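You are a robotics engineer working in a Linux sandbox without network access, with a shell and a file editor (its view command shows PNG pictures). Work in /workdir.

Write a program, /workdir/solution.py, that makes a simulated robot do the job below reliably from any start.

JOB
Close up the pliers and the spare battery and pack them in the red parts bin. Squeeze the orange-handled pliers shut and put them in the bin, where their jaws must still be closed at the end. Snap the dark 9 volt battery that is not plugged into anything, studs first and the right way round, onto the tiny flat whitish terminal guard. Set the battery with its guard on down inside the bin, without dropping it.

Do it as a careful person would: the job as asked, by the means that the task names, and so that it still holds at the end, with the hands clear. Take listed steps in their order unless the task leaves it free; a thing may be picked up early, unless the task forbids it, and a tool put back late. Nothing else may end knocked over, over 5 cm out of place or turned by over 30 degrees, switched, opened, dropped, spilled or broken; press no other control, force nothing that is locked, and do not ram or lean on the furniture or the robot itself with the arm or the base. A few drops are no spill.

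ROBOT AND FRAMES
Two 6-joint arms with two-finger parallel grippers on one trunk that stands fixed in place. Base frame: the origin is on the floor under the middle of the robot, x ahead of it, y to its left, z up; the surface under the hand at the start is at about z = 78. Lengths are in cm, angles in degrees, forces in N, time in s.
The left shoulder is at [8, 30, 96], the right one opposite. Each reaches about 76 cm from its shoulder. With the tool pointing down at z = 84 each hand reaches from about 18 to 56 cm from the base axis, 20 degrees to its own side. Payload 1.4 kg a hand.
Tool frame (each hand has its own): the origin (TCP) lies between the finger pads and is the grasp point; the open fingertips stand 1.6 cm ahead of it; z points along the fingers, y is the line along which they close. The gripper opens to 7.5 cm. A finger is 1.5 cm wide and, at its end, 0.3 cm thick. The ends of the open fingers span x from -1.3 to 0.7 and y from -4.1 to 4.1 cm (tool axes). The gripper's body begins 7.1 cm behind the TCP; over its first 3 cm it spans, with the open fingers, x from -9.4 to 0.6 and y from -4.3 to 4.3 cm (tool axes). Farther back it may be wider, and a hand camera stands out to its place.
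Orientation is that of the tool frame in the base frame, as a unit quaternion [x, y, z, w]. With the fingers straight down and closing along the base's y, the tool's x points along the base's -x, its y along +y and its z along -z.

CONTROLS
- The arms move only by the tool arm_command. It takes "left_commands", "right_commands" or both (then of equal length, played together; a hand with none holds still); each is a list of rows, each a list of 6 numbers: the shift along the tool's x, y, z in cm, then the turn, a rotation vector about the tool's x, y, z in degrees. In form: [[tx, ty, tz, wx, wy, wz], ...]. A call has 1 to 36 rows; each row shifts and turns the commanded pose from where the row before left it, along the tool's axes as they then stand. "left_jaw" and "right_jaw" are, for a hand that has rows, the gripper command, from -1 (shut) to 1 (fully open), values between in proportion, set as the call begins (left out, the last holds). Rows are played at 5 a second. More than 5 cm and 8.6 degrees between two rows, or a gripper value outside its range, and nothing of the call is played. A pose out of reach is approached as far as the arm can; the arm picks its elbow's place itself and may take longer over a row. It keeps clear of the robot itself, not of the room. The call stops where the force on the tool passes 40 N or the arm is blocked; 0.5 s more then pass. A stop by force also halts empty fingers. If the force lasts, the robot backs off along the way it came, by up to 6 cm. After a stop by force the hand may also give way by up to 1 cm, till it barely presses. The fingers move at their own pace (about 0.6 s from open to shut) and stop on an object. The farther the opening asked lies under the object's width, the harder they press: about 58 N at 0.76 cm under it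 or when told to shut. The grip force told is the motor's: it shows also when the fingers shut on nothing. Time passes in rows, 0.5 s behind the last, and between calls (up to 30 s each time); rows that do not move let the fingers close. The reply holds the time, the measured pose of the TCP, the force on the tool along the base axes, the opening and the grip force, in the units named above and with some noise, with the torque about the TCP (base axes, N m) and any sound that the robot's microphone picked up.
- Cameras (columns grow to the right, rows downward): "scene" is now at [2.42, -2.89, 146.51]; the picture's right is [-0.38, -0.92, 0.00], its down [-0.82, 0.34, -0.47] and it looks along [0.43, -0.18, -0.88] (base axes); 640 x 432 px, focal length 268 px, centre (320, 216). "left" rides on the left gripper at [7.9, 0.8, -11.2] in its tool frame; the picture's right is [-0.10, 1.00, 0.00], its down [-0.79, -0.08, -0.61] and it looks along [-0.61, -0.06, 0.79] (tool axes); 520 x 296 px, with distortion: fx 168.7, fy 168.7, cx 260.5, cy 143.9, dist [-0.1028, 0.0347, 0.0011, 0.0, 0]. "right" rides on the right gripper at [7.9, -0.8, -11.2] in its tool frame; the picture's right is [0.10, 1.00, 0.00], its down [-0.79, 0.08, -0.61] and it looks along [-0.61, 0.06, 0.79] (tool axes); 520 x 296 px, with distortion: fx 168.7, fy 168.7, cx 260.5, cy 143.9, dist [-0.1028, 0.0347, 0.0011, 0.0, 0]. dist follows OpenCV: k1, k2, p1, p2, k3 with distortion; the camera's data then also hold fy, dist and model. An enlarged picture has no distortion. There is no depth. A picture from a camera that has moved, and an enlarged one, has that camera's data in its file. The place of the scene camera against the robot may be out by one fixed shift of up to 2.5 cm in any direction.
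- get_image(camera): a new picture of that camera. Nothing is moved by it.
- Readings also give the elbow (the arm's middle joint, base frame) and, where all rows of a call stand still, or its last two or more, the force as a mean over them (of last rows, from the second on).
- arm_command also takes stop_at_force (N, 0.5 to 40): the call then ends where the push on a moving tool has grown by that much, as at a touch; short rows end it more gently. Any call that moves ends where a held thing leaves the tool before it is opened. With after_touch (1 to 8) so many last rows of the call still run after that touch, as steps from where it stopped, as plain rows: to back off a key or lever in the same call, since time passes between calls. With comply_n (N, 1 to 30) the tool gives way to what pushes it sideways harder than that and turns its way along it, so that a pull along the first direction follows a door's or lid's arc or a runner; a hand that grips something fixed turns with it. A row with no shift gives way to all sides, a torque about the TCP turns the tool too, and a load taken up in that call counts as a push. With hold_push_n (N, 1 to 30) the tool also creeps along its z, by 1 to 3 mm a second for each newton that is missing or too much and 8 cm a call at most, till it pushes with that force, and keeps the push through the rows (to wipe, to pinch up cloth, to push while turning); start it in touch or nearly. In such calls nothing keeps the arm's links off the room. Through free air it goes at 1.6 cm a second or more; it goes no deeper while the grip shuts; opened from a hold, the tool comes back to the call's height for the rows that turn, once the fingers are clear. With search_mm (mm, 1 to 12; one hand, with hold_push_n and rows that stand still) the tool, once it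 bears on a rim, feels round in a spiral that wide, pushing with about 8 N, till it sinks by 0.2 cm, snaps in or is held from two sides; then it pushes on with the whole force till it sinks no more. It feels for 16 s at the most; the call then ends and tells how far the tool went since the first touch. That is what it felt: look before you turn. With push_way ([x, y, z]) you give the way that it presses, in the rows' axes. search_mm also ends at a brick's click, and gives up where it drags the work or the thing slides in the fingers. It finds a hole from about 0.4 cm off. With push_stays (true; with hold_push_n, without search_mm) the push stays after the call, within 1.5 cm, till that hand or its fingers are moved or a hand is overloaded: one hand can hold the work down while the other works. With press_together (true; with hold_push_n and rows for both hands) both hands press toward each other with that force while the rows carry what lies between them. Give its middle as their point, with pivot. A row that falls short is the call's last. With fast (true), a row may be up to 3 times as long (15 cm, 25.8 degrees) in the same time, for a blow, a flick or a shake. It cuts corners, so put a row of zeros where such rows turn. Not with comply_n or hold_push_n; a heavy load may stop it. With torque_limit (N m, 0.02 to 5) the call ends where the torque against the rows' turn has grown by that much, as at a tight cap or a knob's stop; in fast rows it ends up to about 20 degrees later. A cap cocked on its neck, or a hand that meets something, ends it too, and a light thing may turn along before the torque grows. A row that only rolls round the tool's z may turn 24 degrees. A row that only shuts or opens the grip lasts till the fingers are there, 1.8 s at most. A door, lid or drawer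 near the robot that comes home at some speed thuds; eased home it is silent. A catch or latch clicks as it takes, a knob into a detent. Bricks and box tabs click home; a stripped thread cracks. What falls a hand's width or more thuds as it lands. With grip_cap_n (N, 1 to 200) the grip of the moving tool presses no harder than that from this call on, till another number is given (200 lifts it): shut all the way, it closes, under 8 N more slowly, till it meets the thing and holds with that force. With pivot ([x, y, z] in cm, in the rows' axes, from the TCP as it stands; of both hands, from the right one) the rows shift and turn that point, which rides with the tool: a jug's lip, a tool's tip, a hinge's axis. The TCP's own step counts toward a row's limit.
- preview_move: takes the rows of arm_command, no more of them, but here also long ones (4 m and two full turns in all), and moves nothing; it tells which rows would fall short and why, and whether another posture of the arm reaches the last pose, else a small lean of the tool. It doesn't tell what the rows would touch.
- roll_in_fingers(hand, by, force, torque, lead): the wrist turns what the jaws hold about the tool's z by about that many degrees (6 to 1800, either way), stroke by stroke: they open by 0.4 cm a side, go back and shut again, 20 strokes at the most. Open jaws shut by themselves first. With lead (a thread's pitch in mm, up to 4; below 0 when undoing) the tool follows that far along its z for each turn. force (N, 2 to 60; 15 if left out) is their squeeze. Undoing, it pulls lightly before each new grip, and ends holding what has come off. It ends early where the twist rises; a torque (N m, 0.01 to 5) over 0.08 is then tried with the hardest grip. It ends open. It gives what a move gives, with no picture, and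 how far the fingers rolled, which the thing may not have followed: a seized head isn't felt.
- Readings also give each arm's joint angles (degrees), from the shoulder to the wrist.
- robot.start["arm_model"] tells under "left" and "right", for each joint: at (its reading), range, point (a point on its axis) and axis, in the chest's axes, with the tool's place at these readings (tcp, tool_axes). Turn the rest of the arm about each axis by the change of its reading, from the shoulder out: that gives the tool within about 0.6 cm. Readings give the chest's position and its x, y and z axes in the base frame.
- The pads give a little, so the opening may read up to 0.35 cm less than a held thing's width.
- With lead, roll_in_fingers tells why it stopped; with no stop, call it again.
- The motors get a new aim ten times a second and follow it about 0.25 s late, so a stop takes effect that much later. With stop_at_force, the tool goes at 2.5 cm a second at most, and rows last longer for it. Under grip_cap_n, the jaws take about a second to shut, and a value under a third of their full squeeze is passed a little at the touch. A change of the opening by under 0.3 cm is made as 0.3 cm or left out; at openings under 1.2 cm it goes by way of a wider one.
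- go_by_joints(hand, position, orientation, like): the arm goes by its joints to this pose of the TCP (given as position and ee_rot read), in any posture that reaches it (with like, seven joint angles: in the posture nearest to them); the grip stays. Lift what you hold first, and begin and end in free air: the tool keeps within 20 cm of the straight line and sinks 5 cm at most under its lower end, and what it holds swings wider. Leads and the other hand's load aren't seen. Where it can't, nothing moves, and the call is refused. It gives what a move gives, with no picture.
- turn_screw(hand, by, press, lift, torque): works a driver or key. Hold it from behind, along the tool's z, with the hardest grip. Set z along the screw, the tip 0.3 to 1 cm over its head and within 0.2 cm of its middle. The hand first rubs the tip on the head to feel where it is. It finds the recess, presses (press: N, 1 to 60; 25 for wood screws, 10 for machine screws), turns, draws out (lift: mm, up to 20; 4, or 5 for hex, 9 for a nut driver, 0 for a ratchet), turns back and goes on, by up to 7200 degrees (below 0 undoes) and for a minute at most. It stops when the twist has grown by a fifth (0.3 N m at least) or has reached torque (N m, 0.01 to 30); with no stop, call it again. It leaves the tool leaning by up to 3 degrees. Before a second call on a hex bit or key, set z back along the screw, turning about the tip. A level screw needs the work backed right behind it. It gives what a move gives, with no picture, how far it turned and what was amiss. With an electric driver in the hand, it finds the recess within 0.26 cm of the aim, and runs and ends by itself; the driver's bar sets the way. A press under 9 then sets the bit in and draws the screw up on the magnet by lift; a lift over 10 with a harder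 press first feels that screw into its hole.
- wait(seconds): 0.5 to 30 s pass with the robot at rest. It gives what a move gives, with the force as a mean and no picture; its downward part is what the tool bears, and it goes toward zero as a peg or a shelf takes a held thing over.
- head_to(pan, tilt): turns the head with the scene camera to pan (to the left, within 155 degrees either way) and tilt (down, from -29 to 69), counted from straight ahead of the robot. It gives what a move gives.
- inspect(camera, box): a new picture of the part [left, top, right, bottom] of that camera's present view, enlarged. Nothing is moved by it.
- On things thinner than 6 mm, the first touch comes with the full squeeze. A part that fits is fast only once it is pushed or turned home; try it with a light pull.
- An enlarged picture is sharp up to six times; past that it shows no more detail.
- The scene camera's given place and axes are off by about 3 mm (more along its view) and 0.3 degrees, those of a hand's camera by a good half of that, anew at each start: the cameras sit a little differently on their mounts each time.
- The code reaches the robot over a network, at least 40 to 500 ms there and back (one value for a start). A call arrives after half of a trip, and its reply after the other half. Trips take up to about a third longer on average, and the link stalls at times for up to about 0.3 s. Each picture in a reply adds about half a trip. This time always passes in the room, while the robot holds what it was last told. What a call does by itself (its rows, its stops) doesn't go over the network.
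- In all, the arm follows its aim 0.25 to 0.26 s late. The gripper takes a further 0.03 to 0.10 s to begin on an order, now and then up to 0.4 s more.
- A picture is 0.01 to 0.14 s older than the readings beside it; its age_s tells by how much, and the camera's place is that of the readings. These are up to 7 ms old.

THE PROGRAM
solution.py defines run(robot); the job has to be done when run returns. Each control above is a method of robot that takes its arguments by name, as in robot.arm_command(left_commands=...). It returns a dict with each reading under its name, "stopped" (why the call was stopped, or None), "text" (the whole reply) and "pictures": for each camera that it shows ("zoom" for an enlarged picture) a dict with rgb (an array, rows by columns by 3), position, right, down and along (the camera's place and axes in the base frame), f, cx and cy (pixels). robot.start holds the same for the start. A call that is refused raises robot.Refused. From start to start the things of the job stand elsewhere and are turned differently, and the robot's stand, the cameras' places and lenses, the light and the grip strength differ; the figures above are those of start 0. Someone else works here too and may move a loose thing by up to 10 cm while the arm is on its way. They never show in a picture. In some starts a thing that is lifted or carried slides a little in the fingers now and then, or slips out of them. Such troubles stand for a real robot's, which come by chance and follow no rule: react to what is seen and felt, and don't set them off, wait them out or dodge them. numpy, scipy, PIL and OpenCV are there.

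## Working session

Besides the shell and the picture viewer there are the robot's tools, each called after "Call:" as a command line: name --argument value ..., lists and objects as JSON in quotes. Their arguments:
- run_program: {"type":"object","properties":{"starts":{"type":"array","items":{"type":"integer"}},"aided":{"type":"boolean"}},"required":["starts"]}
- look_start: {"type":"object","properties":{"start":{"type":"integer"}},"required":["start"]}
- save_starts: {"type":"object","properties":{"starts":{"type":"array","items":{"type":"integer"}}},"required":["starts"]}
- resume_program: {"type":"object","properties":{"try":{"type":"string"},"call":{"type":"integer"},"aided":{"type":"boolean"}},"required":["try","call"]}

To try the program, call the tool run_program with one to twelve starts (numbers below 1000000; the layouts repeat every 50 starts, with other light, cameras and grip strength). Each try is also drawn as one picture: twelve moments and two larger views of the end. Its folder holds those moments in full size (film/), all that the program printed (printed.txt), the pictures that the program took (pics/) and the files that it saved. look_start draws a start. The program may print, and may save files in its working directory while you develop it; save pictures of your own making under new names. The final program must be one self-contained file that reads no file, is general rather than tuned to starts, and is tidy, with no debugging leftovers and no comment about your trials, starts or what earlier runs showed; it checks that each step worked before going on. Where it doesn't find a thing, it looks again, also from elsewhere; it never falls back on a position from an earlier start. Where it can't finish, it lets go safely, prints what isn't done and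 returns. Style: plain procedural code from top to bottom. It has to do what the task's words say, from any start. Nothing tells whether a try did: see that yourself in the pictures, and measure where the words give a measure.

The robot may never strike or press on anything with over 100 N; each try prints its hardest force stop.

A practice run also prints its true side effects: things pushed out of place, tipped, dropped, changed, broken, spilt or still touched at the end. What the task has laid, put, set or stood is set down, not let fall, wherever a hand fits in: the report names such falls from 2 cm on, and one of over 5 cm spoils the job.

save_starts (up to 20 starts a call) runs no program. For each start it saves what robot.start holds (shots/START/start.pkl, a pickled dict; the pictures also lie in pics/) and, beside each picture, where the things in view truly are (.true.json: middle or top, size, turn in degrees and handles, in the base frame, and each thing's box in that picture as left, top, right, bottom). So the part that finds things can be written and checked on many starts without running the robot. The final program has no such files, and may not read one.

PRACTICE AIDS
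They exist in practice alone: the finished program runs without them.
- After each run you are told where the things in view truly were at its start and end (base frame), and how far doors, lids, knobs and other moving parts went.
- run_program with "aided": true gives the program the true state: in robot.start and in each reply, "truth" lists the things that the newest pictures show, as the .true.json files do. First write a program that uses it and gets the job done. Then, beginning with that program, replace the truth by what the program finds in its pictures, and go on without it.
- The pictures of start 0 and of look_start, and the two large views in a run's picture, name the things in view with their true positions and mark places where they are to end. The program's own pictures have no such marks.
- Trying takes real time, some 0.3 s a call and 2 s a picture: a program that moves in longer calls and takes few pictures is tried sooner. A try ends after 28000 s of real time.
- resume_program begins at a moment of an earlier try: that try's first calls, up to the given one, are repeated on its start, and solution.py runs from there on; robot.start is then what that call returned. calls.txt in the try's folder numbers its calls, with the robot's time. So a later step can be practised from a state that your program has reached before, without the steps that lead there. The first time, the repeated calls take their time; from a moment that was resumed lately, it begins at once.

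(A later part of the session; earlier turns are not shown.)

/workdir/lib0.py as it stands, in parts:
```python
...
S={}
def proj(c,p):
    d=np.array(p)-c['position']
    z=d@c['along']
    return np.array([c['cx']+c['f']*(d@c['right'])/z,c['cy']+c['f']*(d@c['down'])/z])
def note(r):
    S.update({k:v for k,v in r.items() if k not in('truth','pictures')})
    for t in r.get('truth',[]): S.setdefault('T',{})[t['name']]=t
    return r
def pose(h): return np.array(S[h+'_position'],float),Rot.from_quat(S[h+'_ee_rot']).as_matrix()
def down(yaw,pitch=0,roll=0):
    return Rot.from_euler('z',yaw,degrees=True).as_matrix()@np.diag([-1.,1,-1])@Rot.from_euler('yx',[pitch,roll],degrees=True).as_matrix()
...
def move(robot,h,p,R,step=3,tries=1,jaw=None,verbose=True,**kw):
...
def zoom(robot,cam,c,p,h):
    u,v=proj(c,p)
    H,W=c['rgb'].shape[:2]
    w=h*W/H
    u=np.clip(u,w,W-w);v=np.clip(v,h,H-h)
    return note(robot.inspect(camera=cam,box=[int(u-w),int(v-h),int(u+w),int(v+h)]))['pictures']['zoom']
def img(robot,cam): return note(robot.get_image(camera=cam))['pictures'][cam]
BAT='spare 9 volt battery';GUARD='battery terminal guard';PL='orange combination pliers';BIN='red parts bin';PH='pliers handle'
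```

View /workdir/v/a.png

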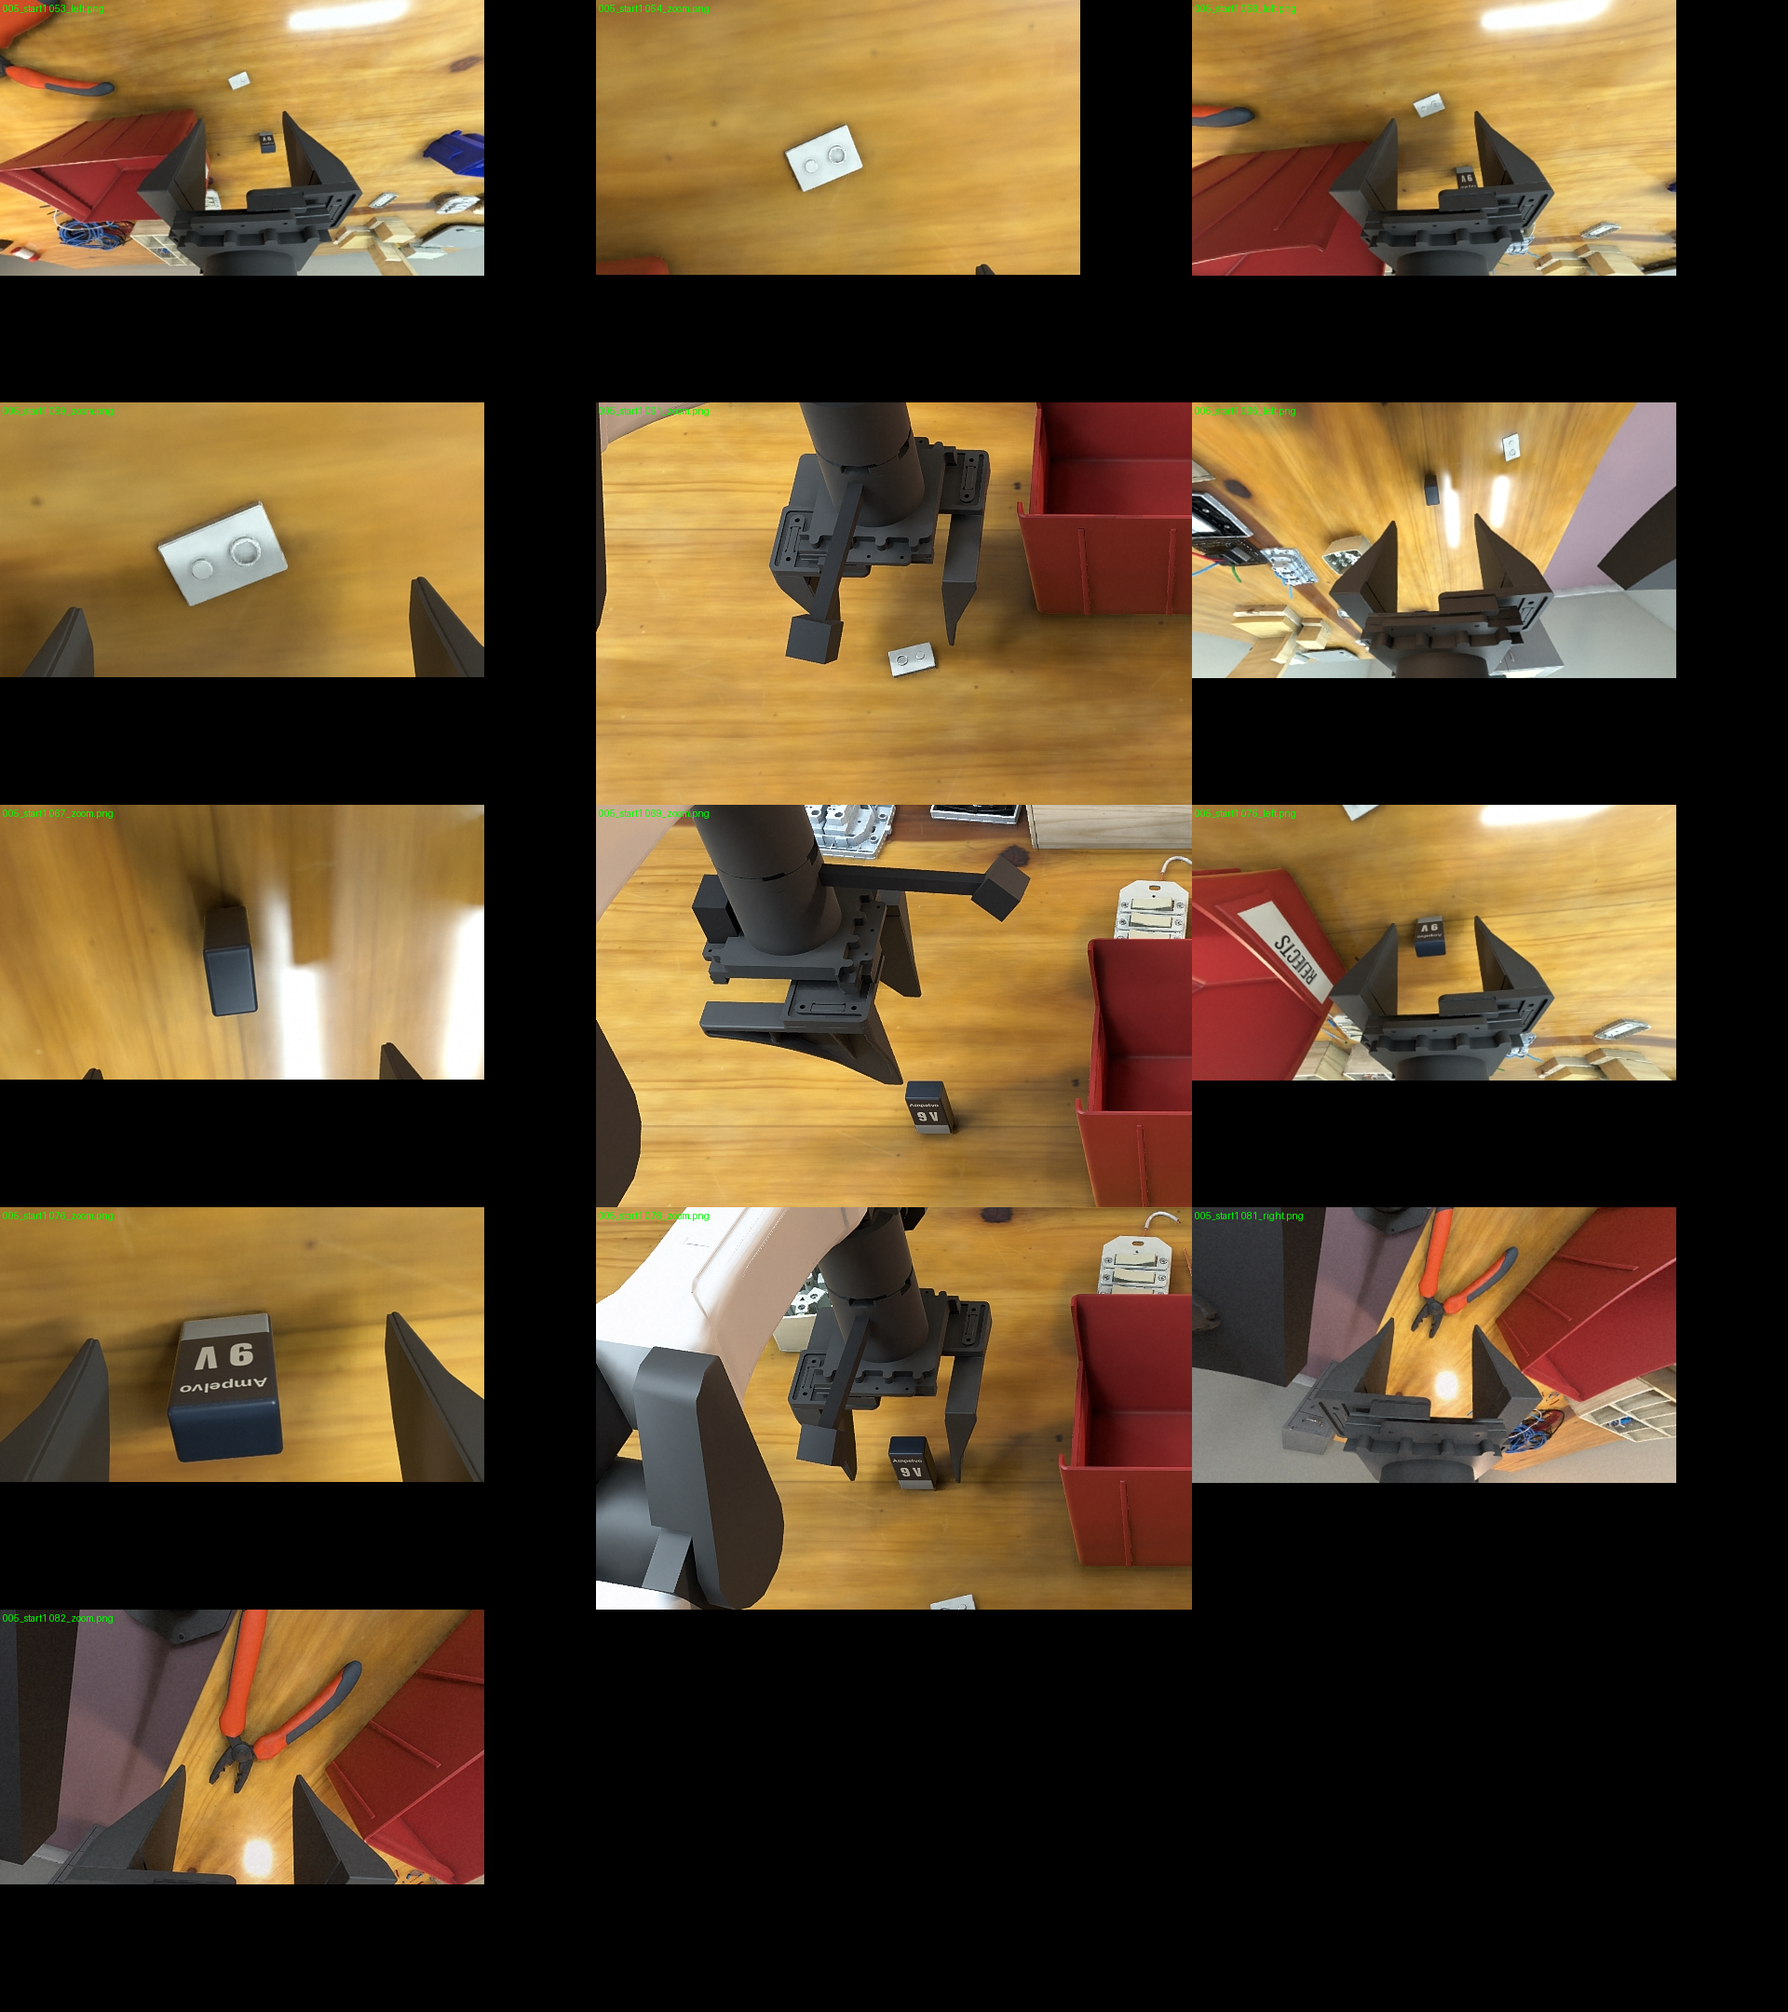

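```bash
cd /workdir; cat > kin.py <<'E'
import numpy as np
from scipy.spatial.transform import Rotation as Rot
ARM={}
JJ=[0,1,3,4,5,6]
def set_model(start):
    for h in ('left','right'):
        m=start['arm_model'][h]
        ARM[h]=dict(at=np.array(m['at'])[JJ],rng=np.array(m['range'])[JJ],pt=np.array(m['point'])[JJ]+start['chest position'],
            ax=np.array(m['axis'])[JJ],tcp=np.array(m['tcp'])+start['chest position'],R=np.array(m['tool_axes']).T)
        ARM[h]['ax']/=np.linalg.norm(ARM[h]['ax'],axis=1)[:,None]
        ARM[h]['R']=Rot.from_matrix(ARM[h]['R']).as_matrix()
def fk(h,q):
    a=ARM[h];R=np.eye(3);t=np.zeros(3);P=[];A=[]
    for i in range(6):
        P.append(R@a['pt'][i]+t);A.append(R@a['ax'][i])
        Q=Rot.from_rotvec(a['ax'][i]*np.radians(q[i]-a['at'][i])).as_matrix()
        t=t+R@(a['pt'][i]-Q@a['pt'][i]);R=R@Q
    return R@a['tcp']+t,R@a['R'],np.array(P),np.array(A)
E
python3 -c "
import pickle,numpy as np
from kin import *
np.set_printoptions(precision=3,suppress=True)
for s in (0,1,17,39):
  d=pickle.load(open(f'shots/{s}/start.pkl','rb'));set_model(d)
  for h in ARM:
    p,R,P,A=fk(h,[0,0,90,0,90,0])
    if s<2:print(h,p,R.ravel(),'\n',P.ravel(),'\n',A.ravel())
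    c=d['pictures'][h];R=Rot.from_quat(d[h+'_ee_rot']).as_matrix()
    print(s,R.T@(c['position']-d[h+'_position']),R.T@c['along'],R.T@c['right'],c['f'],c['dist'],d['pictures']['scene']['position'],d['chest position'])
"
python3 -c "
import pickle,json
for s in range(40):
  d=pickle.load(open(f'shots/{s}/start.pkl','rb'));print(s,d['pictures']['scene']['position'],d['pictures']['left']['f'],d['pictures']['left']['rgb'].shape,d['left_position'],d['right_position'],end=' | ' if s%2==0 else '\n')
" | head -12
```

```text
left [ 56.53   29.994 123.976] [ 0. -0.  1. -0.  1.  0. -1. -0.  0.] 
 [  6.     29.99   91.89    8.     29.985  95.98    8.002  29.983 122.375
  32.508  29.985 128.377  39.906  29.995 132.324  43.429  29.99  128.377] 
 [ 0.  0. -1. -0.  1.  0. -0.  1.  0. -0.  1.  0. -0. -0.  1. -1. -0. -0.]
0 [  7.91    0.786 -11.289] [-0.608 -0.059  0.791] [-0.098  0.995 -0.001] 168.7 [-0.103  0.035  0.001  0.     0.   ] [  2.42  -2.89 146.51] [0.0, -0.01, 95.98]
right [ 56.538 -30.008 123.974] [-0.  0.  1. -0.  1. -0. -1. -0. -0.] 
 [  6.    -30.01   91.89    8.    -30.011  95.98    8.007 -30.004 122.38
  32.507 -30.013 128.376  39.907 -30.014 132.32   43.438 -30.01  128.373] 
 [ 0.  0.  1.  0.  1.  0.  0.  1. -0.  0.  1. -0. -0. -0. -1.  1. -0. -0.]
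0 [  7.927  -0.822 -11.201] [-0.61   0.059  0.79 ] [0.097 0.995 0.   ] 168.7 [-0.103  0.035  0.001  0.     0.   ] [  2.42  -2.89 146.51] [0.0, -0.01, 95.98]
left [ 56.521  30.003 123.996] [ 0.  0.  1. -0.  1. -0. -1. -0.  0.] 
 [  5.99   30.     91.9     7.99   30.001  95.99    7.987  29.997 122.389
  32.49   29.993 128.396  39.896  29.995 132.347  43.42   30.003 128.393] 
 [ 0.  0. -1.  0.  1.  0.  0.  1.  0.  0.  1. -0. -0.  0.  1. -1. -0. -0.]
1 [  7.948   0.775 -11.291] [-0.609 -0.059  0.791] [-0.097  0.995  0.   ] 168.7 [-0.103  0.035  0.001  0.     0.   ] [  3.19  -0.75 146.71] [-0.01, 0.0, 95.99]
right [ 56.523 -29.994 123.981] [ 0. -0.  1.  0.  1.  0. -1.  0.  0.] 
 [  5.99  -30.     91.9     7.99  -29.998  95.99    7.989 -30.    122.389
  32.495 -30.001 128.388  39.888 -29.997 132.333  43.425 -29.996 128.381] 
 [ 0.  0.  1. -0.  1.  0. -0.  1. -0. -0.  1. -0.  0.  0. -1.  1.  0.  0.]
1 [  7.898  -0.838 -11.195] [-0.61  0.06  0.79] [0.098 0.995 0.   ] 168.7 [-0.103  0.035  0.001  0.     0.   ] [  3.19  -0.75 146.71] [-0.01, 0.0, 95.99]
17 [  7.841   0.735 -11.292] [-0.609 -0.06   0.791] [-0.096  0.995  0.001] 168.7 [-0.103  0.035  0.001  0.     0.   ] [  3.34   2.36 147.15] [0.01, 0.01, 95.99]
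17 [  7.878  -0.736 -11.177] [-0.611  0.059  0.79 ] [0.099 0.995 0.002] 168.7 [-0.103  0.035  0.001  0.     0.   ] [  3.34   2.36 147.15] [0.01, 0.01, 95.99]
39 [  7.906   0.735 -11.269] [-0.61  -0.059  0.79 ] [-0.098  0.995 -0.001] 168.7 [-0.103  0.035  0.001  0.     0.   ] [  4.27  -1.8  147.97] [-0.02, 0.01, 96.0]
39 [  7.847  -0.768 -11.207] [-0.611  0.06   0.789] [ 0.098  0.995 -0.   ] 168.7 [-0.103  0.035  0.001  0.     0.   ] [  4.27  -1.8  147.97] [-0.02, 0.01, 96.0]
0 [  2.42  -2.89 146.51] 168.7 (296, 520, 3) [39.79, 29.97, 88.54] [39.37, -30.07, 88.4] | 1 [  3.19  -0.75 146.71] 168.7 (296, 520, 3) [39.83, 29.9, 88.55] [39.73, -29.99, 88.43]
2 [  4.12  -3.02 148.19] 168.7 (296, 520, 3) [39.75, 29.99, 88.55] [39.66, -29.98, 88.45] | 3 [  4.39  -3.45 148.73] 168.7 (296, 520, 3) [39.84, 29.75, 88.51] [39.71, -30.33, 88.47]
4 [  4.86  -1.57 148.68] 168.7 (296, 520, 3) [39.71, 29.92, 88.55] [39.81, -30.26, 88.42] | 5 [  3.48   0.2  146.94] 168.7 (296, 520, 3) [39.6, 29.93, 88.73] [39.72, -29.97, 88.42]
6 [2.6000e+00 2.0000e-02 1.4619e+02] 168.7 (296, 520, 3) [39.84, 29.94, 88.59] [39.89, -30.2, 88.47] | 7 [  1.99  -2.43 146.06] 168.7 (296, 520, 3) [39.75, 30.13, 88.57] [39.82, -30.08, 88.46]
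8 [  2.42  -2.97 146.54] 168.7 (296, 520, 3) [39.8, 29.96, 88.5] [39.57, -29.9, 88.44] | 9 [  2.48  -1.62 146.24] 168.7 (296, 520, 3) [39.7, 30.0, 88.58] [39.82, -30.26, 88.45]
10 [  3.08  -1.69 146.73] 168.7 (296, 520, 3) [39.67, 29.97, 88.59] [39.75, -29.97, 88.43] | 11 [  3.    -0.46 146.53] 168.7 (296, 520, 3) [39.84, 30.26, 88.48] [39.79, -30.3, 88.32]
12 [  3.52   0.34 146.99] 168.7 (296, 520, 3) [39.95, 30.06, 88.6] [39.69, -30.05, 88.46] | 13 [  3.83  -1.57 147.44] 168.7 (296, 520, 3) [39.64, 30.27, 88.55] [39.97, -30.0, 88.48]
14 [  2.91  -1.27 146.54] 168.7 (296, 520, 3) [39.7, 29.75, 88.49] [39.43, -29.99, 88.42] | 15 [  2.07  -0.78 145.83] 168.7 (296, 520, 3) [39.64, 30.12, 88.54] [39.76, -30.11, 88.46]
16 [  2.7   -2.92 146.74] 168.7 (296, 520, 3) [39.78, 30.24, 88.55] [39.79, -29.98, 88.44] | 17 [  3.34   2.36 147.15] 168.7 (296, 520, 3) [39.38, 29.88, 89.08] [39.75, -29.96, 88.44]
18 [  2.76  -0.33 146.32] 168.7 (296, 520, 3) [39.64, 29.84, 88.47] [39.65, -30.3, 88.43] | 19 [  3.68   0.89 147.18] 168.7 (296, 520, 3) [39.72, 30.13, 88.5] [39.71, -29.95, 88.41]
20 [  1.78  -3.2  146.14] 168.7 (296, 520, 3) [39.68, 29.99, 88.47] [39.98, -30.28, 88.47] | 21 [  4.23  -1.07 147.8 ] 168.7 (296, 520, 3) [39.73, 30.11, 88.52] [39.36, -30.06, 88.43]
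22 [  2.23  -2.37 146.21] 168.7 (296, 520, 3) [39.87, 30.09, 88.56] [39.69, -30.34, 88.44] | 23 [  3.11  -2.29 146.9 ] 168.7 (296, 520, 3) [39.64, 30.33, 88.52] [39.42, -30.26, 88.43]
```

```bash
cd /workdir; cat > lib1.py <<'E'
SIDE={'left':1,'right':-1}
def ik(h,p,R):
    w=p-16.63*R[:,2]-4.4*R[:,0]-[6,30*SIDE[h],96]
    a=np.arctan2(w[1],w[0])
    L=Rot.from_euler('z',-a).as_matrix()@R
    z=L[:,2]
    side=np.arcsin(np.clip(z[1],-1,1));pitch=np.arctan2(-z[2],z[0])
    r=np.hypot(w[0],w[1])-2-7.4*np.cos(pitch);v=w[2]+7.4*np.sin(pitch)
    d=np.hypot(r,v)
    bend=np.arccos(np.clip((d*d-26.4**2-25.23**2)/(2*26.4*25.23),-1,1))
    up=np.arctan2(v,r)+np.arctan2(25.23*np.sin(bend),26.4+25.23*np.cos(bend))
    q2=90-np.degrees(up);q3=np.degrees(bend)+13.76
    q4=np.degrees(pitch)-q2-(q3-90)
    B=Rot.from_euler('YZ',[pitch,side]).as_matrix()@np.array([[0,0,1.],[0,1,0],[-1,0,0]])
    M=B.T@L
    roll=np.degrees(np.arctan2(M[1,0],M[0,0]))
    return np.array([np.degrees(a),q2,q3,q4,np.degrees(side),roll]),d
def okik(h,p,R):
    q,d=ik(h,np.array(p,float),R)
    return d<50.8 and abs(q[3])<84 and abs(q[4])<80 and abs(q[5])<112 and q[2]<170
E
cat > e2.py <<'E'
def run(robot):
    note(robot.start)
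    T=S['T']
    D=dict(T=dict(T),looks=[],start={k:v for k,v in robot.start.items() if k!='pictures'})
    note(robot.head_to(pan=0,tilt=57))
    sc=img(robot,'scene');D['scene']=sc
    D['maps']=[zoom(robot,'scene',sc,p,h) for p,h in (([45,0,78],110),([44,15,78],60),([42,-18,78],60))]
    D['bin']=zoom(robot,'scene',sc,T[BIN]['centre'],60)
    rng=np.random.default_rng(1)
    b=np.array(T[BIN]['centre'])
    for h in ('left','right'):
        s=SIDE[h]
        move(robot,h,[38,30*s,96],down(0),verbose=False)
        n=0
        while n<11:
            p=np.array([rng.uniform(32,58),s*rng.uniform(0,32),rng.uniform(95,98)])
            R=down(rng.uniform(-100,100)-15*s,rng.uniform(-30,5),rng.uniform(-10,10))
            p0,R0=pose(h)
            rv=Rot.from_matrix(R0.T@R).as_rotvec()
            if not all(okik(h,p0+(p-p0)*t,R0@Rot.from_rotvec(rv*t).as_matrix()) for t in np.linspace(0.1,1,10)):continue
            c=p+R@[7.9,0,-11.2];al=R@[-.61,0,.79];hit=c+al*(78-c[2])/al[2]
            if not (32<hit[0]<56 and abs(hit[1])<30) or (abs(hit[0]-b[0])<12 and abs(hit[1]-b[1])<14):continue
            n+=1
            move(robot,h,p,R,tries=1,jaw=[1,-1,-0.4][n%3],verbose=False)
            c=note(robot.inspect(camera=h,box=[0,0,520,296]))['pictures']['zoom']
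            L=dict(h=h,cam=c,S={k:v for k,v in S.items() if k.startswith(h)})
            if n%2: L['sc']=zoom(robot,'scene',sc,p-R[:,2]*8,70)
            D['looks'].append(L)
            print(h,ik(h,*pose(h))[0],S[h+'_joint angles'])
        move(robot,h,[36,32*s,96],down(0),verbose=False)
    pickle.dump(D,open('data.pkl','wb'))
E
cat lib0.py lib1.py e2.py > solution.py; python3 -c "
import solution as s,numpy as np
print(s.down(0,-30)[:,2], s.ik('left',np.array([39.79,29.97,88.54]),s.down(0)))"
```

```text
[ 0.5   0.   -0.87] (array([-0.05, 26.9 , 92.91, 60.19,  0.  , -0.05]), np.float64(39.80303823663779))
```

Call:
run_program --starts '[8,16]' --aided true

```text
start 8: the program ran to its end; ended at 84 s after 66 calls; force stops 0; side effects: none; picture: runs/006_start8/film.png
truly, at the start (base frame, cm): pliers handle middle [30.8, -19.7, 78.9], turned to 30.0 degrees (shut 0.0, open 30.0); orange combination pliers middle [35.1, -16.3, 78.9], turned -46.0 degrees; battery terminal guard middle [36.7, 6.4, 78.3], turned -52.0 degrees; spare 9 volt battery middle [53.0, 20.0, 80.3], turned -90.0 degrees; short red wire middle [59.5, -26.6, 78.2], turned -116.0 degrees; cream surface socket middle [69.9, 30.8, 80.0], turned -84.0 degrees; red parts bin middle [54.3, -3.4, 84.2], turned -4.0 degrees; light blue cable middle [72.6, -35.9, 78.8]; white cable middle [75.4, -40.0, 79.2]; white switch third rocker middle [70.0, 4.2, 80.4], turned to 7.0 degrees (shut -7.0, open 7.0); tall blue housing middle [61.5, 63.5, 81.2], turned -104.0 degrees; white switch second rocker middle [71.9, 4.1, 80.4], turned to 7.0 degrees (shut -7.0, open 7.0); white triple switch middle [71.9, 4.1, 79.2], turned -93.0 degrees; dark blue cable middle [80.2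, -41.0, 78.3]; white switch first rocker middle [73.9, 4.0, 80.4], turned to -7.0 degrees (shut -7.0, open 7.0)
truly, at the end (base frame, cm): pliers handle middle [30.8, -19.7, 78.9], turned to 30.0 degrees (shut 0.0, open 30.0); orange combination pliers middle [35.1, -16.3, 78.9], turned -46.0 degrees; battery terminal guard middle [36.7, 6.4, 78.3], turned -52.0 degrees; spare 9 volt battery middle [53.0, 20.0, 80.3], turned -90.0 degrees; short red wire middle [59.5, -26.6, 78.2], turned -116.0 degrees; red parts bin middle [54.3, -3.4, 84.2], turned -4.0 degrees; cream surface socket middle [69.9, 30.8, 80.0], turned -84.0 degrees; light blue cable middle [72.6, -35.9, 78.8]; white cable middle [75.4, -40.0, 79.2]; tall blue housing middle [61.5, 63.5, 81.2], turned -104.0 degrees
truly, parts that move: pliers handle turns from 0 (shut) to 30 (open) degrees: 30 at the start, 30 to 30 on the way, 30 at the end; white switch third rocker turns from -7 (shut) to 7 (open) degrees: 7 at the start, 7 to 7 on the way, 7 at the end; white switch second rocker turns from -7 (shut) to 7 (open) degrees: 7 at the start, 7 to 7 on the way, 7 at the end; white switch first rocker turns from -7 (shut) to 7 (open) degrees: -7 at the start, -7 to -7 on the way, -7 at the end
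left [-0.57  9.32 94.53 68.88 -3.14 42.18] [0.6, 9.3, 0.0, 94.6, 68.9, 86.8, -42.2]
left [-53.73  33.02  67.75  76.6   10.62  33.26] [53.7, 33.1, 0.0, 67.6, 76.7, 100.6, -33.3]
left [-27.18  16.56  88.69  62.71 -15.    54.98] [27.2, 16.5, 0.0, 88.8, 62.6, 75.1, -54.9]
left [-32.78  16.48  90.06  67.07  10.76 -27.57] [32.8, 16.6, 0.0, 90.0, 67.1, 100.7, 27.5]
left [-5.5  28.31 75.33 72.85 -3.36 76.77] [5.5, 28.4, 0.0, 75.2, 73.0, 86.6, -76.7]
left [-36.9   21.32  82.62  78.03  17.97 -69.67] [36.9, 21.4, 0.0, 82.6, 78.1, 108.0, 69.8]
left [-24.66  13.41  93.54  64.57   1.03 -18.72] [24.6, 13.3, 0.0, 93.6, 64.4, 91.0, 18.7]
left [-36.41   4.01 100.13  65.05  14.22 -79.67] [36.4, 4.1, 0.0, 100.1, 65.1, 104.2, 79.7]
left [ -23.73   23.89   79.87   76.84    2.27 -100.1 ] [23.8, 23.9, 0.0, 79.8, 76.9, 92.3, 100.2]
left [-20.44   2.03 105.01  64.43   0.45 -58.07] [20.5, 2.0, 0.0, 105.0, 64.4, 90.5, 58.1]
left [-41.2   16.02  88.4   58.05 -11.66  20.47] [41.2, 16.0, 0.0, 88.4, 58.0, 78.4, -20.4]
right [ 17.75  30.35  69.37  82.69   0.39 -81.91] [17.7, 30.4, 0.0, 69.3, 82.7, 89.6, -81.9]
right [ 38.28  38.53  55.43  82.29   8.1  -74.52] [38.3, 38.6, 0.0, 55.3, 82.4, 81.9, -74.5]
right [ 42.94  26.96  73.51  73.35   3.93 -36.93] [42.9, 26.9, 0.0, 73.6, 73.3, 86.1, -37.0]
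right [ 31.01  17.61  87.06  71.72   5.7  -49.47] [31.0, 17.7, 0.0, 87.0, 71.8, 84.2, -49.5]
right [ 23.14  10.29  96.66  74.8    4.   103.66] [23.1, 10.3, 0.0, 96.6, 74.9, 86.0, 103.7]
right [  8.76   9.83  97.9   65.39  -2.72 -86.11] [8.8, 9.8, 0.0, 97.9, 65.3, 92.7, -86.1]
right [ 42.36  29.8   66.12  64.94   0.13 -24.45] [42.4, 29.9, 0.0, 66.0, 65.0, 89.8, -24.5]
right [13.5  13.43 95.21 70.8   8.18 30.14] [13.5, 13.4, 0.0, 95.2, 70.8, 81.8, 30.2]
right [ 14.62  12.65  93.66  61.83  25.   -57.85] [14.7, 12.7, 0.0, 93.6, 61.9, 65.1, -57.8]
right [ 13.38  12.35  96.69  61.44  27.33 -84.86] [13.4, 12.4, 0.0, 96.7, 61.4, 62.6, -84.8]
right [ 19.04  34.04  62.57  73.23  16.64 -91.9 ] [19.0, 34.1, 0.0, 62.5, 73.3, 73.4, -92.0]

start 16: the program ran to its end; ended at 64 s after 66 calls; force stops 0; side effects: none; picture: runs/006_start16/film.png
truly, at the start (base frame, cm): pliers handle middle [27.2, -17.1, 78.9], turned to 30.0 degrees (shut 0.0, open 30.0); orange combination pliers middle [31.4, -13.5, 78.9], turned -43.0 degrees; battery terminal guard middle [34.0, 9.9, 78.3], turned 1.0 degrees; spare 9 volt battery middle [48.0, 20.0, 80.3], turned -90.0 degrees; short red wire middle [54.5, -26.6, 78.2], turned -116.0 degrees; red parts bin middle [50.0, -7.0, 84.2], turned 0.0 degrees; cream surface socket middle [64.9, 30.8, 80.0], turned -84.0 degrees; light blue cable middle [67.6, -35.9, 78.8]; white cable middle [70.4, -40.0, 79.2]; clear-handled screwdriver middle [68.4, -5.5, 78.8], turned 17.0 degrees; white switch third rocker middle [65.0, 4.2, 80.4], turned to 7.0 degrees (shut -7.0, open 7.0); tall blue housing middle [56.5, 63.5, 81.2], turned -104.0 degrees; dark blue cable middle [75.2, -41.0, 78.3]; white switch second rocker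 middle [66.9, 4.1, 80.4], turned to 7.0 degrees (shut -7.0, open 7.0); white triple switch middle [66.9, 4.1, 79.2], turned -93.0 degrees; white switch first rocker middle [68.9, 4.0, 80.4], turned to -7.0 degrees (shut -7.0, open 7.0)
truly, at the end (base frame, cm): pliers handle middle [27.2, -17.1, 78.9], turned to 30.0 degrees (shut 0.0, open 30.0); orange combination pliers middle [31.4, -13.5, 78.9], turned -43.0 degrees; battery terminal guard middle [34.0, 9.9, 78.3], turned 1.0 degrees; spare 9 volt battery middle [48.0, 20.0, 80.3], turned -90.0 degrees; red parts bin middle [50.0, -7.0, 84.2], turned 0.0 degrees; cream surface socket middle [64.9, 30.8, 80.0], turned -84.0 degrees; light blue cable middle [67.6, -35.9, 78.8]; short red wire middle [70.0, -25.4, 78.2], turned 153.0 degrees; white cable middle [70.4, -40.0, 79.2]; tall blue housing middle [56.5, 63.5, 81.2], turned -104.0 degrees; red insulation offcut middle [70.5, -20.3, 78.2], turned 136.0 degrees; blue insulation offcut middle [72.5, -24.8, 78.2], turned 130.0 degrees; copper snippet middle [71.3, -19.0, 78.1], turned -107.0 degrees; clear-handled screwdriver middle [68.4, -5.5, 78.8], turned 17.0 degrees; grey insulation offcut middle [73.8, -26.8, 78.2], turned 151.0 degrees; red insulation offcut middle [70.6, -14.9, 78.2], turned 142.0 degrees
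truly, parts that move: pliers handle turns from 0 (shut) to 30 (open) degrees: 30 at the start, 30 to 30 on the way, 30 at the end; white switch third rocker turns from -7 (shut) to 7 (open) degrees: 7 at the start, 7 to 7 on the way, 7 at the end; white switch second rocker turns from -7 (shut) to 7 (open) degrees: 7 at the start, 7 to 7 on the way, 7 at the end; white switch first rocker turns from -7 (shut) to 7 (open) degrees: -7 at the start, -7 to -7 on the way, -7 at the end
left [-0.63  8.67 95.47 67.83 -3.13 41.73] [0.6, 8.7, 0.0, 95.5, 67.8, 86.9, -41.7]
left [-54.28  32.51  68.18  76.68  10.41  33.28] [54.3, 32.6, 0.0, 68.0, 76.8, 100.4, -33.3]
left [-33.52  18.92  88.41  68.04  11.81 -27.73] [33.6, 18.9, 0.0, 88.4, 68.0, 101.9, 27.8]
left [-5.07 27.65 75.36 73.01 -4.28 76.59] [5.0, 27.6, 0.0, 75.4, 73.0, 85.7, -76.6]
left [-37.26  20.22  84.45  77.23  18.39 -70.03] [37.2, 20.3, 0.0, 84.3, 77.4, 108.3, 70.0]
left [-16.38  15.32  89.94  65.94  -6.85   8.04] [16.4, 15.3, 0.0, 89.9, 65.9, 83.2, -8.0]
left [-18.59  23.    83.31  70.4   -9.62  -6.19] [18.6, 23.0, 0.0, 83.4, 70.4, 80.4, 6.2]
left [-23.57  13.77  93.21  64.36  -0.54 -17.63] [23.6, 13.8, 0.0, 93.1, 64.4, 89.4, 17.7]
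left [-37.2    4.7   99.64  65.58  14.95 -80.12] [37.2, 4.7, 0.0, 99.6, 65.6, 105.0, 80.1]
left [ -23.58   23.17   80.02   77.16    2.27 -100.1 ] [23.6, 23.2, 0.0, 80.0, 77.2, 92.3, 100.1]
left [-20.82   2.38 104.46  64.87   0.61 -58.55] [20.7, 2.4, 0.0, 104.4, 64.9, 90.5, 58.5]
right [ 37.85  38.37  52.64  83.7    7.96 -73.38] [37.9, 38.3, 0.0, 52.8, 83.6, 82.0, -73.3]
right [ 43.06  26.49  74.57  72.68   3.85 -37.87] [43.1, 26.6, 0.0, 74.4, 72.8, 86.1, -37.9]
right [ 24.12  10.23  96.64  74.81   3.51 104.74] [24.1, 10.2, 0.0, 96.7, 74.7, 86.4, 104.8]
right [ 42.46  29.55  66.45  65.07  -0.52 -23.3 ] [42.5, 29.6, 0.0, 66.4, 65.1, 90.5, -23.3]
right [  0.59  28.55  70.41  71.1   22.74 -89.32] [0.6, 28.6, 0.0, 70.4, 71.1, 67.3, -89.4]
right [ 14.24  13.99  92.59  62.71  25.11 -59.32] [14.2, 14.0, 0.0, 92.6, 62.7, 64.8, -59.4]
right [ 13.73  11.93  96.79  61.27  27.55 -84.13] [13.7, 12.0, 0.0, 96.7, 61.3, 62.4, -84.1]
right [ 19.26  34.76  61.23  74.01  16.3  -91.64] [19.2, 34.7, 0.0, 61.4, 73.9, 73.6, -91.7]
right [ 33.82  35.05  62.43  80.95   6.59 -75.01] [33.8, 35.0, 0.0, 62.4, 81.0, 83.4, -75.0]
right [ 22.24  19.06  87.56  69.52  17.4  -78.02] [22.3, 19.0, 0.0, 87.6, 69.5, 72.7, -78.1]
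right [ 22.24   3.36 103.76  60.95  23.5  -39.52] [22.3, 3.4, 0.0, 103.7, 61.0, 66.5, -39.5]
```

```bash
cd /workdir; ls runs/006_start8; cat > top.py <<'E'
import pickle,sys,cv2,numpy as np
def top(c,x0=22,x1=70,y0=-40,y1=40,s=8,z=78):
    X,Y=np.meshgrid(x1-np.arange((x1-x0)*s)/s,y1-np.arange((y1-y0)*s)/s,indexing='ij')
    d=np.stack([X,Y,np.full_like(X,z)],-1)-c['position']
    w=np.maximum(d@c['along'],1e-3)
    return cv2.remap(c['rgb'],(c['cx']+c['f']*(d@c['right'])/w).astype('f4'),(c['cy']+c['f']*(d@c['down'])/w).astype('f4'),cv2.INTER_LINEAR)
if __name__=='__main__':
    D=pickle.load(open(sys.argv[1],'rb'))
    ims=[top(D['maps'][0])]+[top(D['looks'][i]['cam']) for i in (0,3,8,13,18)]
    cv2.imwrite('v/a.png',np.vstack([np.hstack(ims[:2]),np.hstack(ims[2:4]),np.hstack(ims[4:])])[...,::-1])
    ims=[L['sc']['rgb'] for L in D['looks'] if 'sc' in L]
    cv2.imwrite('v/b.png',np.vstack([np.hstack(ims[0:3]),np.hstack(ims[6:9])])[...,::-1])
E
python3 top.py runs/006_start8/data.pkl
```

```text
calls.txt
data.pkl
film
film.png
pics
printed.txt
solution.py
```

View /workdir/v/a.png

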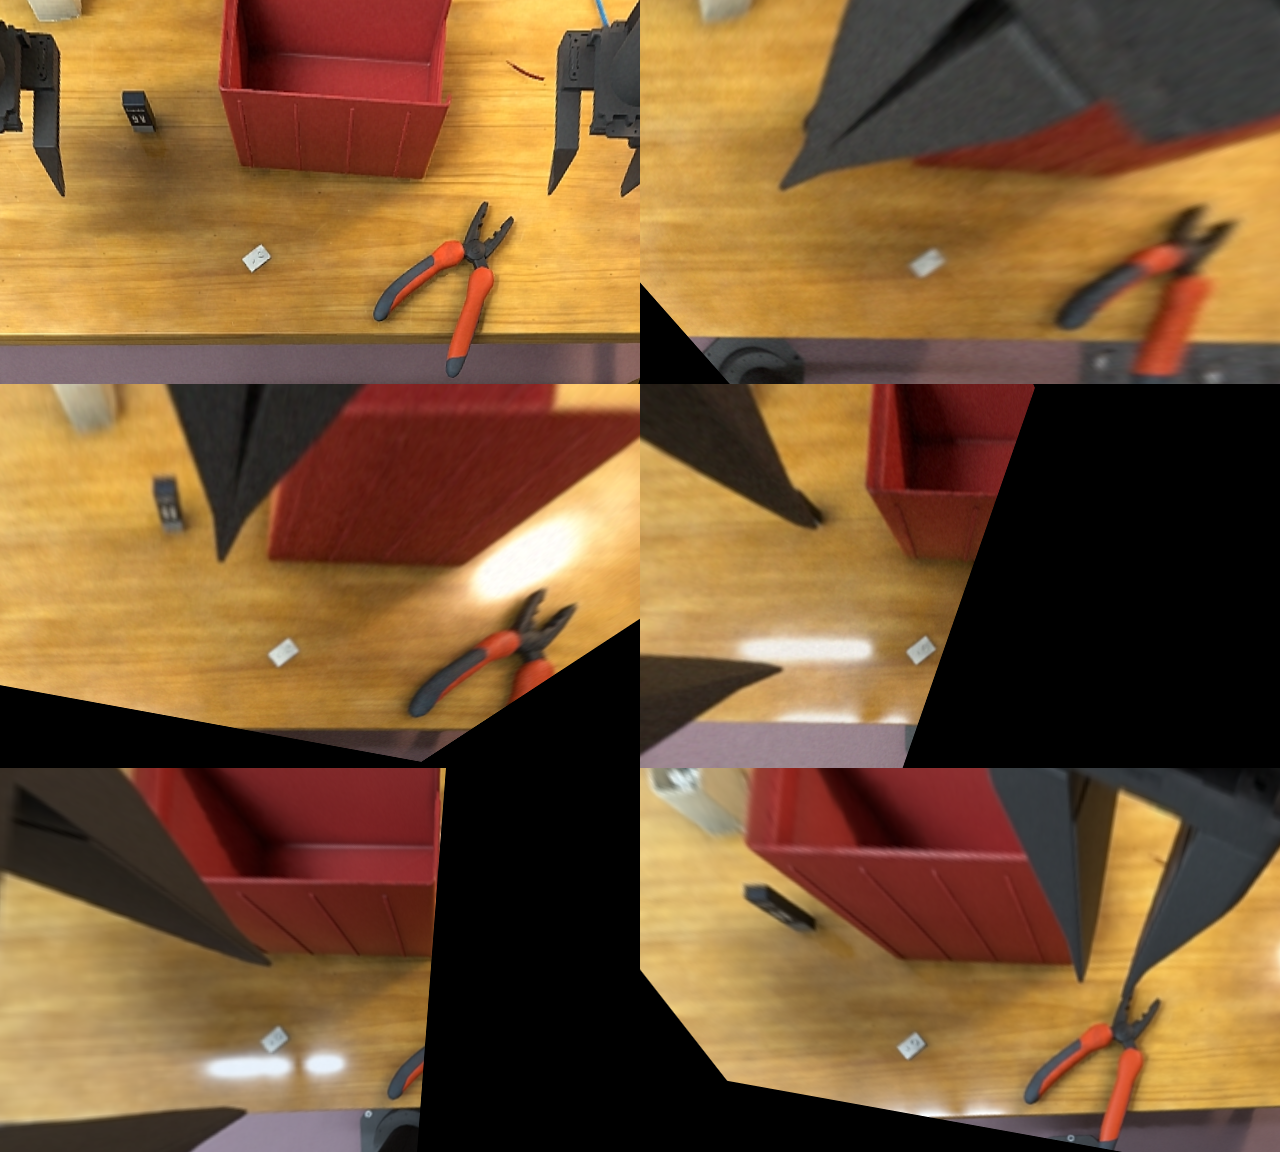

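```bash
cd /workdir; cat > e3.py <<'E'
def look_at(h,pt,dist,az,el):
    al=np.array([np.cos(np.radians(el))*np.cos(np.radians(az)),np.cos(np.radians(el))*np.sin(np.radians(az)),-np.sin(np.radians(el))])
    R=down(az,-(52.3-el))
    return np.array(pt)-al*dist-R@[7.9,0,-11.2],R
def run(robot):
    note(robot.start)
    T=S['T'];D={}
    note(robot.head_to(pan=10,tilt=57))
    sc=img(robot,'scene')
    b=np.array(T[BAT]['centre'])
    def grab(n,p,h=60):
        D[n]=(zoom(robot,'scene',sc,p,h),dict(S))
    # gripper broadside to the head camera
    move(robot,'left',[36,18,96],down(0),tries=1)
    for n,R,j in (('side',down(90,0,-35),1),('side2',down(90,0,-35),-1),('front',down(0,-35),1),('front2',down(0,-35),-0.3),('front3',down(0,-35),-1)):
        p=np.array([40,8,96])
        if n[:4]=='side':
            R=Rot.from_euler('y',-55,degrees=True).as_matrix()@down(90)
        else: R=down(0,-55)
        p=np.array([50,12,97.])
        print(n,ik('left',p,R))
        move(robot,'left',p,R,tries=2,jaw=j)
        grab(n,p-R[:,2]*10,80)
    move(robot,'left',[40,28,96],down(0,-20),tries=1,jaw=1)
    p,R=look_at('left',b-[0,0,1],17,0,12)
    print(p,ik('left',p,R))
    move(robot,'left',p+[0,0,8],R,tries=1)
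    move(robot,'left',p,R,tries=2)
    c=img(robot,'left');D['low']=(zoom(robot,'left',c,b,40),dict(S))
    grab('lowscene',p,80)
    pickle.dump(D,open('data.pkl','wb'))
E
cat lib0.py lib1.py e3.py > solution.py; python3 -c "
from solution import *
p,R=look_at('left',[53,20,79.3],17,0,12);print(p,ik('left',p,R),p+R@[7.9,0,-11.2])
for R in (down(0,-55),Rot.from_euler('y',-55,degrees=True).as_matrix()@down(90)):print(R[:,2],ik('left',np.array([50,12,97.]),R))"
```

```text
[49.64 20.   79.4 ] (array([-15.43,  30.38, 119.27,  -8.92,   9.91, -11.88]), np.float64(31.2603217023385)) [36.37 20.   82.83]
[ 0.82  0.   -0.57] (array([-28.68,  12.02, 107.99,   8.58,  23.15, -17.42]), np.float64(35.144767628784685))
[ 0.82  0.   -0.57] (array([ -24.12,    6.1 ,  124.03,   -2.64,   19.56, -104.4 ]), np.float64(29.530342514612965))
```

```bash
cd /workdir; sed -i "s/look_at('left',b-\[0,0,1\],17,0,12)/look_at('left',b-[0,0,1],21,0,14)/; s/p,R=look_at('left',b-\[0,0,1\],21,0,14)/p,R=look_at('left',b-[0,0,1],21,0,14);R=down(0,-48);p[2]=80.8/" e3.py; cat lib0.py lib1.py e3.py > solution.py; python3 -c "
from solution import *
p,R=look_at('left',[53,20,79.3],21,0,14);R=down(0,-48);p[2]=80.8;print(p,ik('left',p,R),p+R@[7.9,0,-11.2])"
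```

```text
[45.77 20.   80.8 ] (array([-18.24,  21.34, 136.  , -23.87,  13.45, -12.43]), np.float64(24.956635091170277)) [32.16 20.   82.42]
```

Call:
run_program --starts '[9]' --aided true

```text
start 9: the program ran to its end; ended at 28 s after 25 calls; force stops 0; side effects: none; picture: runs/007_start9/film.png
truly, at the start (base frame, cm): pliers handle middle [32.4, -23.4, 78.9], turned to 30.0 degrees (shut 0.0, open 30.0); orange combination pliers middle [35.7, -19.0, 78.9], turned -30.0 degrees; battery terminal guard middle [38.2, 7.2, 78.3], turned -5.0 degrees; spare 9 volt battery middle [53.0, 20.0, 80.3], turned -90.0 degrees; short red wire middle [59.5, -26.6, 78.2], turned -116.0 degrees; red parts bin middle [55.0, -7.0, 84.2], turned 0.0 degrees; cream surface socket middle [69.9, 30.8, 80.0], turned -84.0 degrees; light blue cable middle [72.6, -35.9, 78.8]; white cable middle [75.4, -40.0, 79.2]; clear-handled screwdriver middle [73.4, -5.5, 78.8], turned 17.0 degrees; tall blue housing middle [61.5, 63.5, 81.2], turned -104.0 degrees; white triple switch middle [71.9, 4.1, 79.2], turned -93.0 degrees; dark blue cable middle [80.2, -41.0, 78.3]
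truly, at the end (base frame, cm): pliers handle middle [32.4, -23.4, 78.9], turned to 30.0 degrees (shut 0.0, open 30.0); orange combination pliers middle [35.7, -19.0, 78.9], turned -30.0 degrees; battery terminal guard middle [38.2, 7.2, 78.3], turned -5.0 degrees; spare 9 volt battery middle [53.0, 20.0, 80.3], turned -90.0 degrees; short red wire middle [59.5, -26.6, 78.2], turned -116.0 degrees; cream surface socket middle [69.9, 30.8, 80.0], turned -84.0 degrees; red parts bin middle [55.0, -7.0, 84.2], turned 0.0 degrees; white switch third rocker middle [70.0, 4.2, 80.4], turned to 7.0 degrees (shut -7.0, open 7.0); white switch second rocker middle [71.9, 4.1, 80.4], turned to 7.0 degrees (shut -7.0, open 7.0); white triple switch middle [71.9, 4.1, 79.2], turned -93.0 degrees; white switch first rocker middle [73.9, 4.0, 80.4], turned to -7.0 degrees (shut -7.0, open 7.0); light blue cable middle [72.6, -35.9, 78.8]; clear-handled screwdriver middle [73.4, -5.5, 78.8], turned 17.0 degrees; white cable middle [75.4, -40.0, 79.2]; hooked white wire middle [81.1, 2.4, 78.2], turned 119.0 degrees; half-stripped blue wire middle [79.6, -6.1, 78.2], turned -176.0 degrees
truly, parts that move: pliers handle turns from 0 (shut) to 30 (open) degrees: 30 at the start, 30 to 30 on the way, 30 at the end; white switch third rocker turns from -7 (shut) to 7 (open) degrees: 7 at the start, 7 to 7 on the way, 7 at the end; white switch second rocker turns from -7 (shut) to 7 (open) degrees: 7 at the start, 7 to 7 on the way, 7 at the end; white switch first rocker turns from -7 (shut) to 7 (open) degrees: -7 at the start, -7 to -7 on the way, -7 at the end
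left to [36. 18. 96.] err [ 0.03  0.14 -0.61] [ 0.34  1.03 -0.23] F [-0.8, 0.4, -2.2] None t 3.4
side (array([ -24.12,    6.1 ,  124.03,   -2.64,   19.56, -104.4 ]), np.float64(29.530342514612965))
left to [50. 12. 97.] err [0.06 0.03 1.34] [-0.58 -1.39  0.06] F [1.5, 0.7, 2.4] None t 7.1
left to [50. 12. 97.] err [ 0.01 -0.02  0.12] [ 0.14 -0.09  0.07] F [-0.6, -1.1, 2.0] None t 8.0
side2 (array([ -24.12,    6.1 ,  124.03,   -2.64,   19.56, -104.4 ]), np.float64(29.530342514612965))
left to [50. 12. 97.] err [ 0.02  0.02 -0.14] [ 0.11  0.17 -0.03] F [-1.1, -0.1, 2.1] None t 9.7
left to [50. 12. 97.] err [ 0.01  0.02 -0.14] [ 0.11  0.17 -0.03] F [0.4, 0.8, 0.9] None t 10.6
front (array([-28.68,  12.02, 107.99,   8.58,  23.15, -17.42]), np.float64(35.144767628784685))
left to [50. 12. 97.] err [-0.27  0.   -0.16] [-1.03 -0.18  0.24] F [-3.3, 2.7, -1.2] None t 14.2
left to [50. 12. 97.] err [ 0.01 -0.03  0.06] [0.26 0.23 0.  ] F [-5.4, 3.8, -2.8] None t 15.2
front2 (array([-28.68,  12.02, 107.99,   8.58,  23.15, -17.42]), np.float64(35.144767628784685))
left to [50. 12. 97.] err [0.02 0.   0.07] [0.36 0.08 0.06] F [-1.6, 0.7, 1.6] None t 16.9
left to [50. 12. 97.] err [ 0.03 -0.02  0.08] [ 0.31  0.08 -0.1 ] F [1.1, 0.6, 1.6] None t 17.8
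front3 (array([-28.68,  12.02, 107.99,   8.58,  23.15, -17.42]), np.float64(35.144767628784685))
left to [50. 12. 97.] err [ 0.03  0.04 -0.11] [ 0.15 -0.03 -0.05] F [0.9, -0.6, 1.3] None t 19.5
left to [50. 12. 97.] err [ 0.02  0.01 -0.11] [ 0.15 -0.03 -0.05] F [-0.3, 1.0, 0.2] None t 20.4
left to [40. 28. 96.] err [-0.17 -0.27 -0.62] [-0.34  0.3  -0.06] F [-3.8, 1.5, -2.7] None t 22.9
[45.77 20.   80.8 ] (array([-18.24,  21.34, 136.  , -23.87,  13.45, -12.43]), np.float64(24.956635091170277))
left to [45.77 20.   88.8 ] err [0.23 0.04 1.02] [-0.27 -0.41 -0.24] F [-1.5, 1.5, 1.8] None t 24.6
left to [45.77 20.   80.8 ] err [ 0.11  0.01 -0.27] [-0.3  -0.26  0.12] F [0.3, 0.8, 3.5] None t 26.1
left to [45.77 20.   80.8 ] err [-0.06  0.08 -0.42] [0.   0.35 0.  ] F [0.1, 1.0, -3.8] None t 27.0
```

```bash
cd /workdir; python3 -c "
import pickle,cv2,numpy as np
from scipy.spatial.transform import Rotation as Rot
from lib0 import proj
D=pickle.load(open('runs/007_start9/data.pkl','rb'))
ims=[]
for n in ('side','side2','front','front2','front3'):
    c,S=D[n];im=np.clip(255*(c['rgb']/255.)**0.6,0,255).astype('u1').copy()
    p=np.array(S['left_position']);R=Rot.from_quat(S['left_ee_rot']).as_matrix()
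    for z in range(0,-26,-2):
        for a in range(-12,13,2):
            q=p+R@([a,0,z] if n[:4]=='side' else [-4.4,a,z])
            u=proj(c,q);cv2.circle(im,(int(u[0]),int(u[1])),2 if (a==0 or z%10==0) else 1,(0,255,0) if a%10 else (255,0,255),-1)
    ims.append(im)
im=np.zeros_like(ims[0]);l=D['low'][0]['rgb'];im[:l.shape[0],:l.shape[1]]=l;ims.append(im)
cv2.imwrite('v/a.png',np.vstack([np.hstack(ims[:2]),np.hstack(ims[2:4]),np.hstack(ims[4:])])[...,::-1])
"
```

```text
(no output)
```

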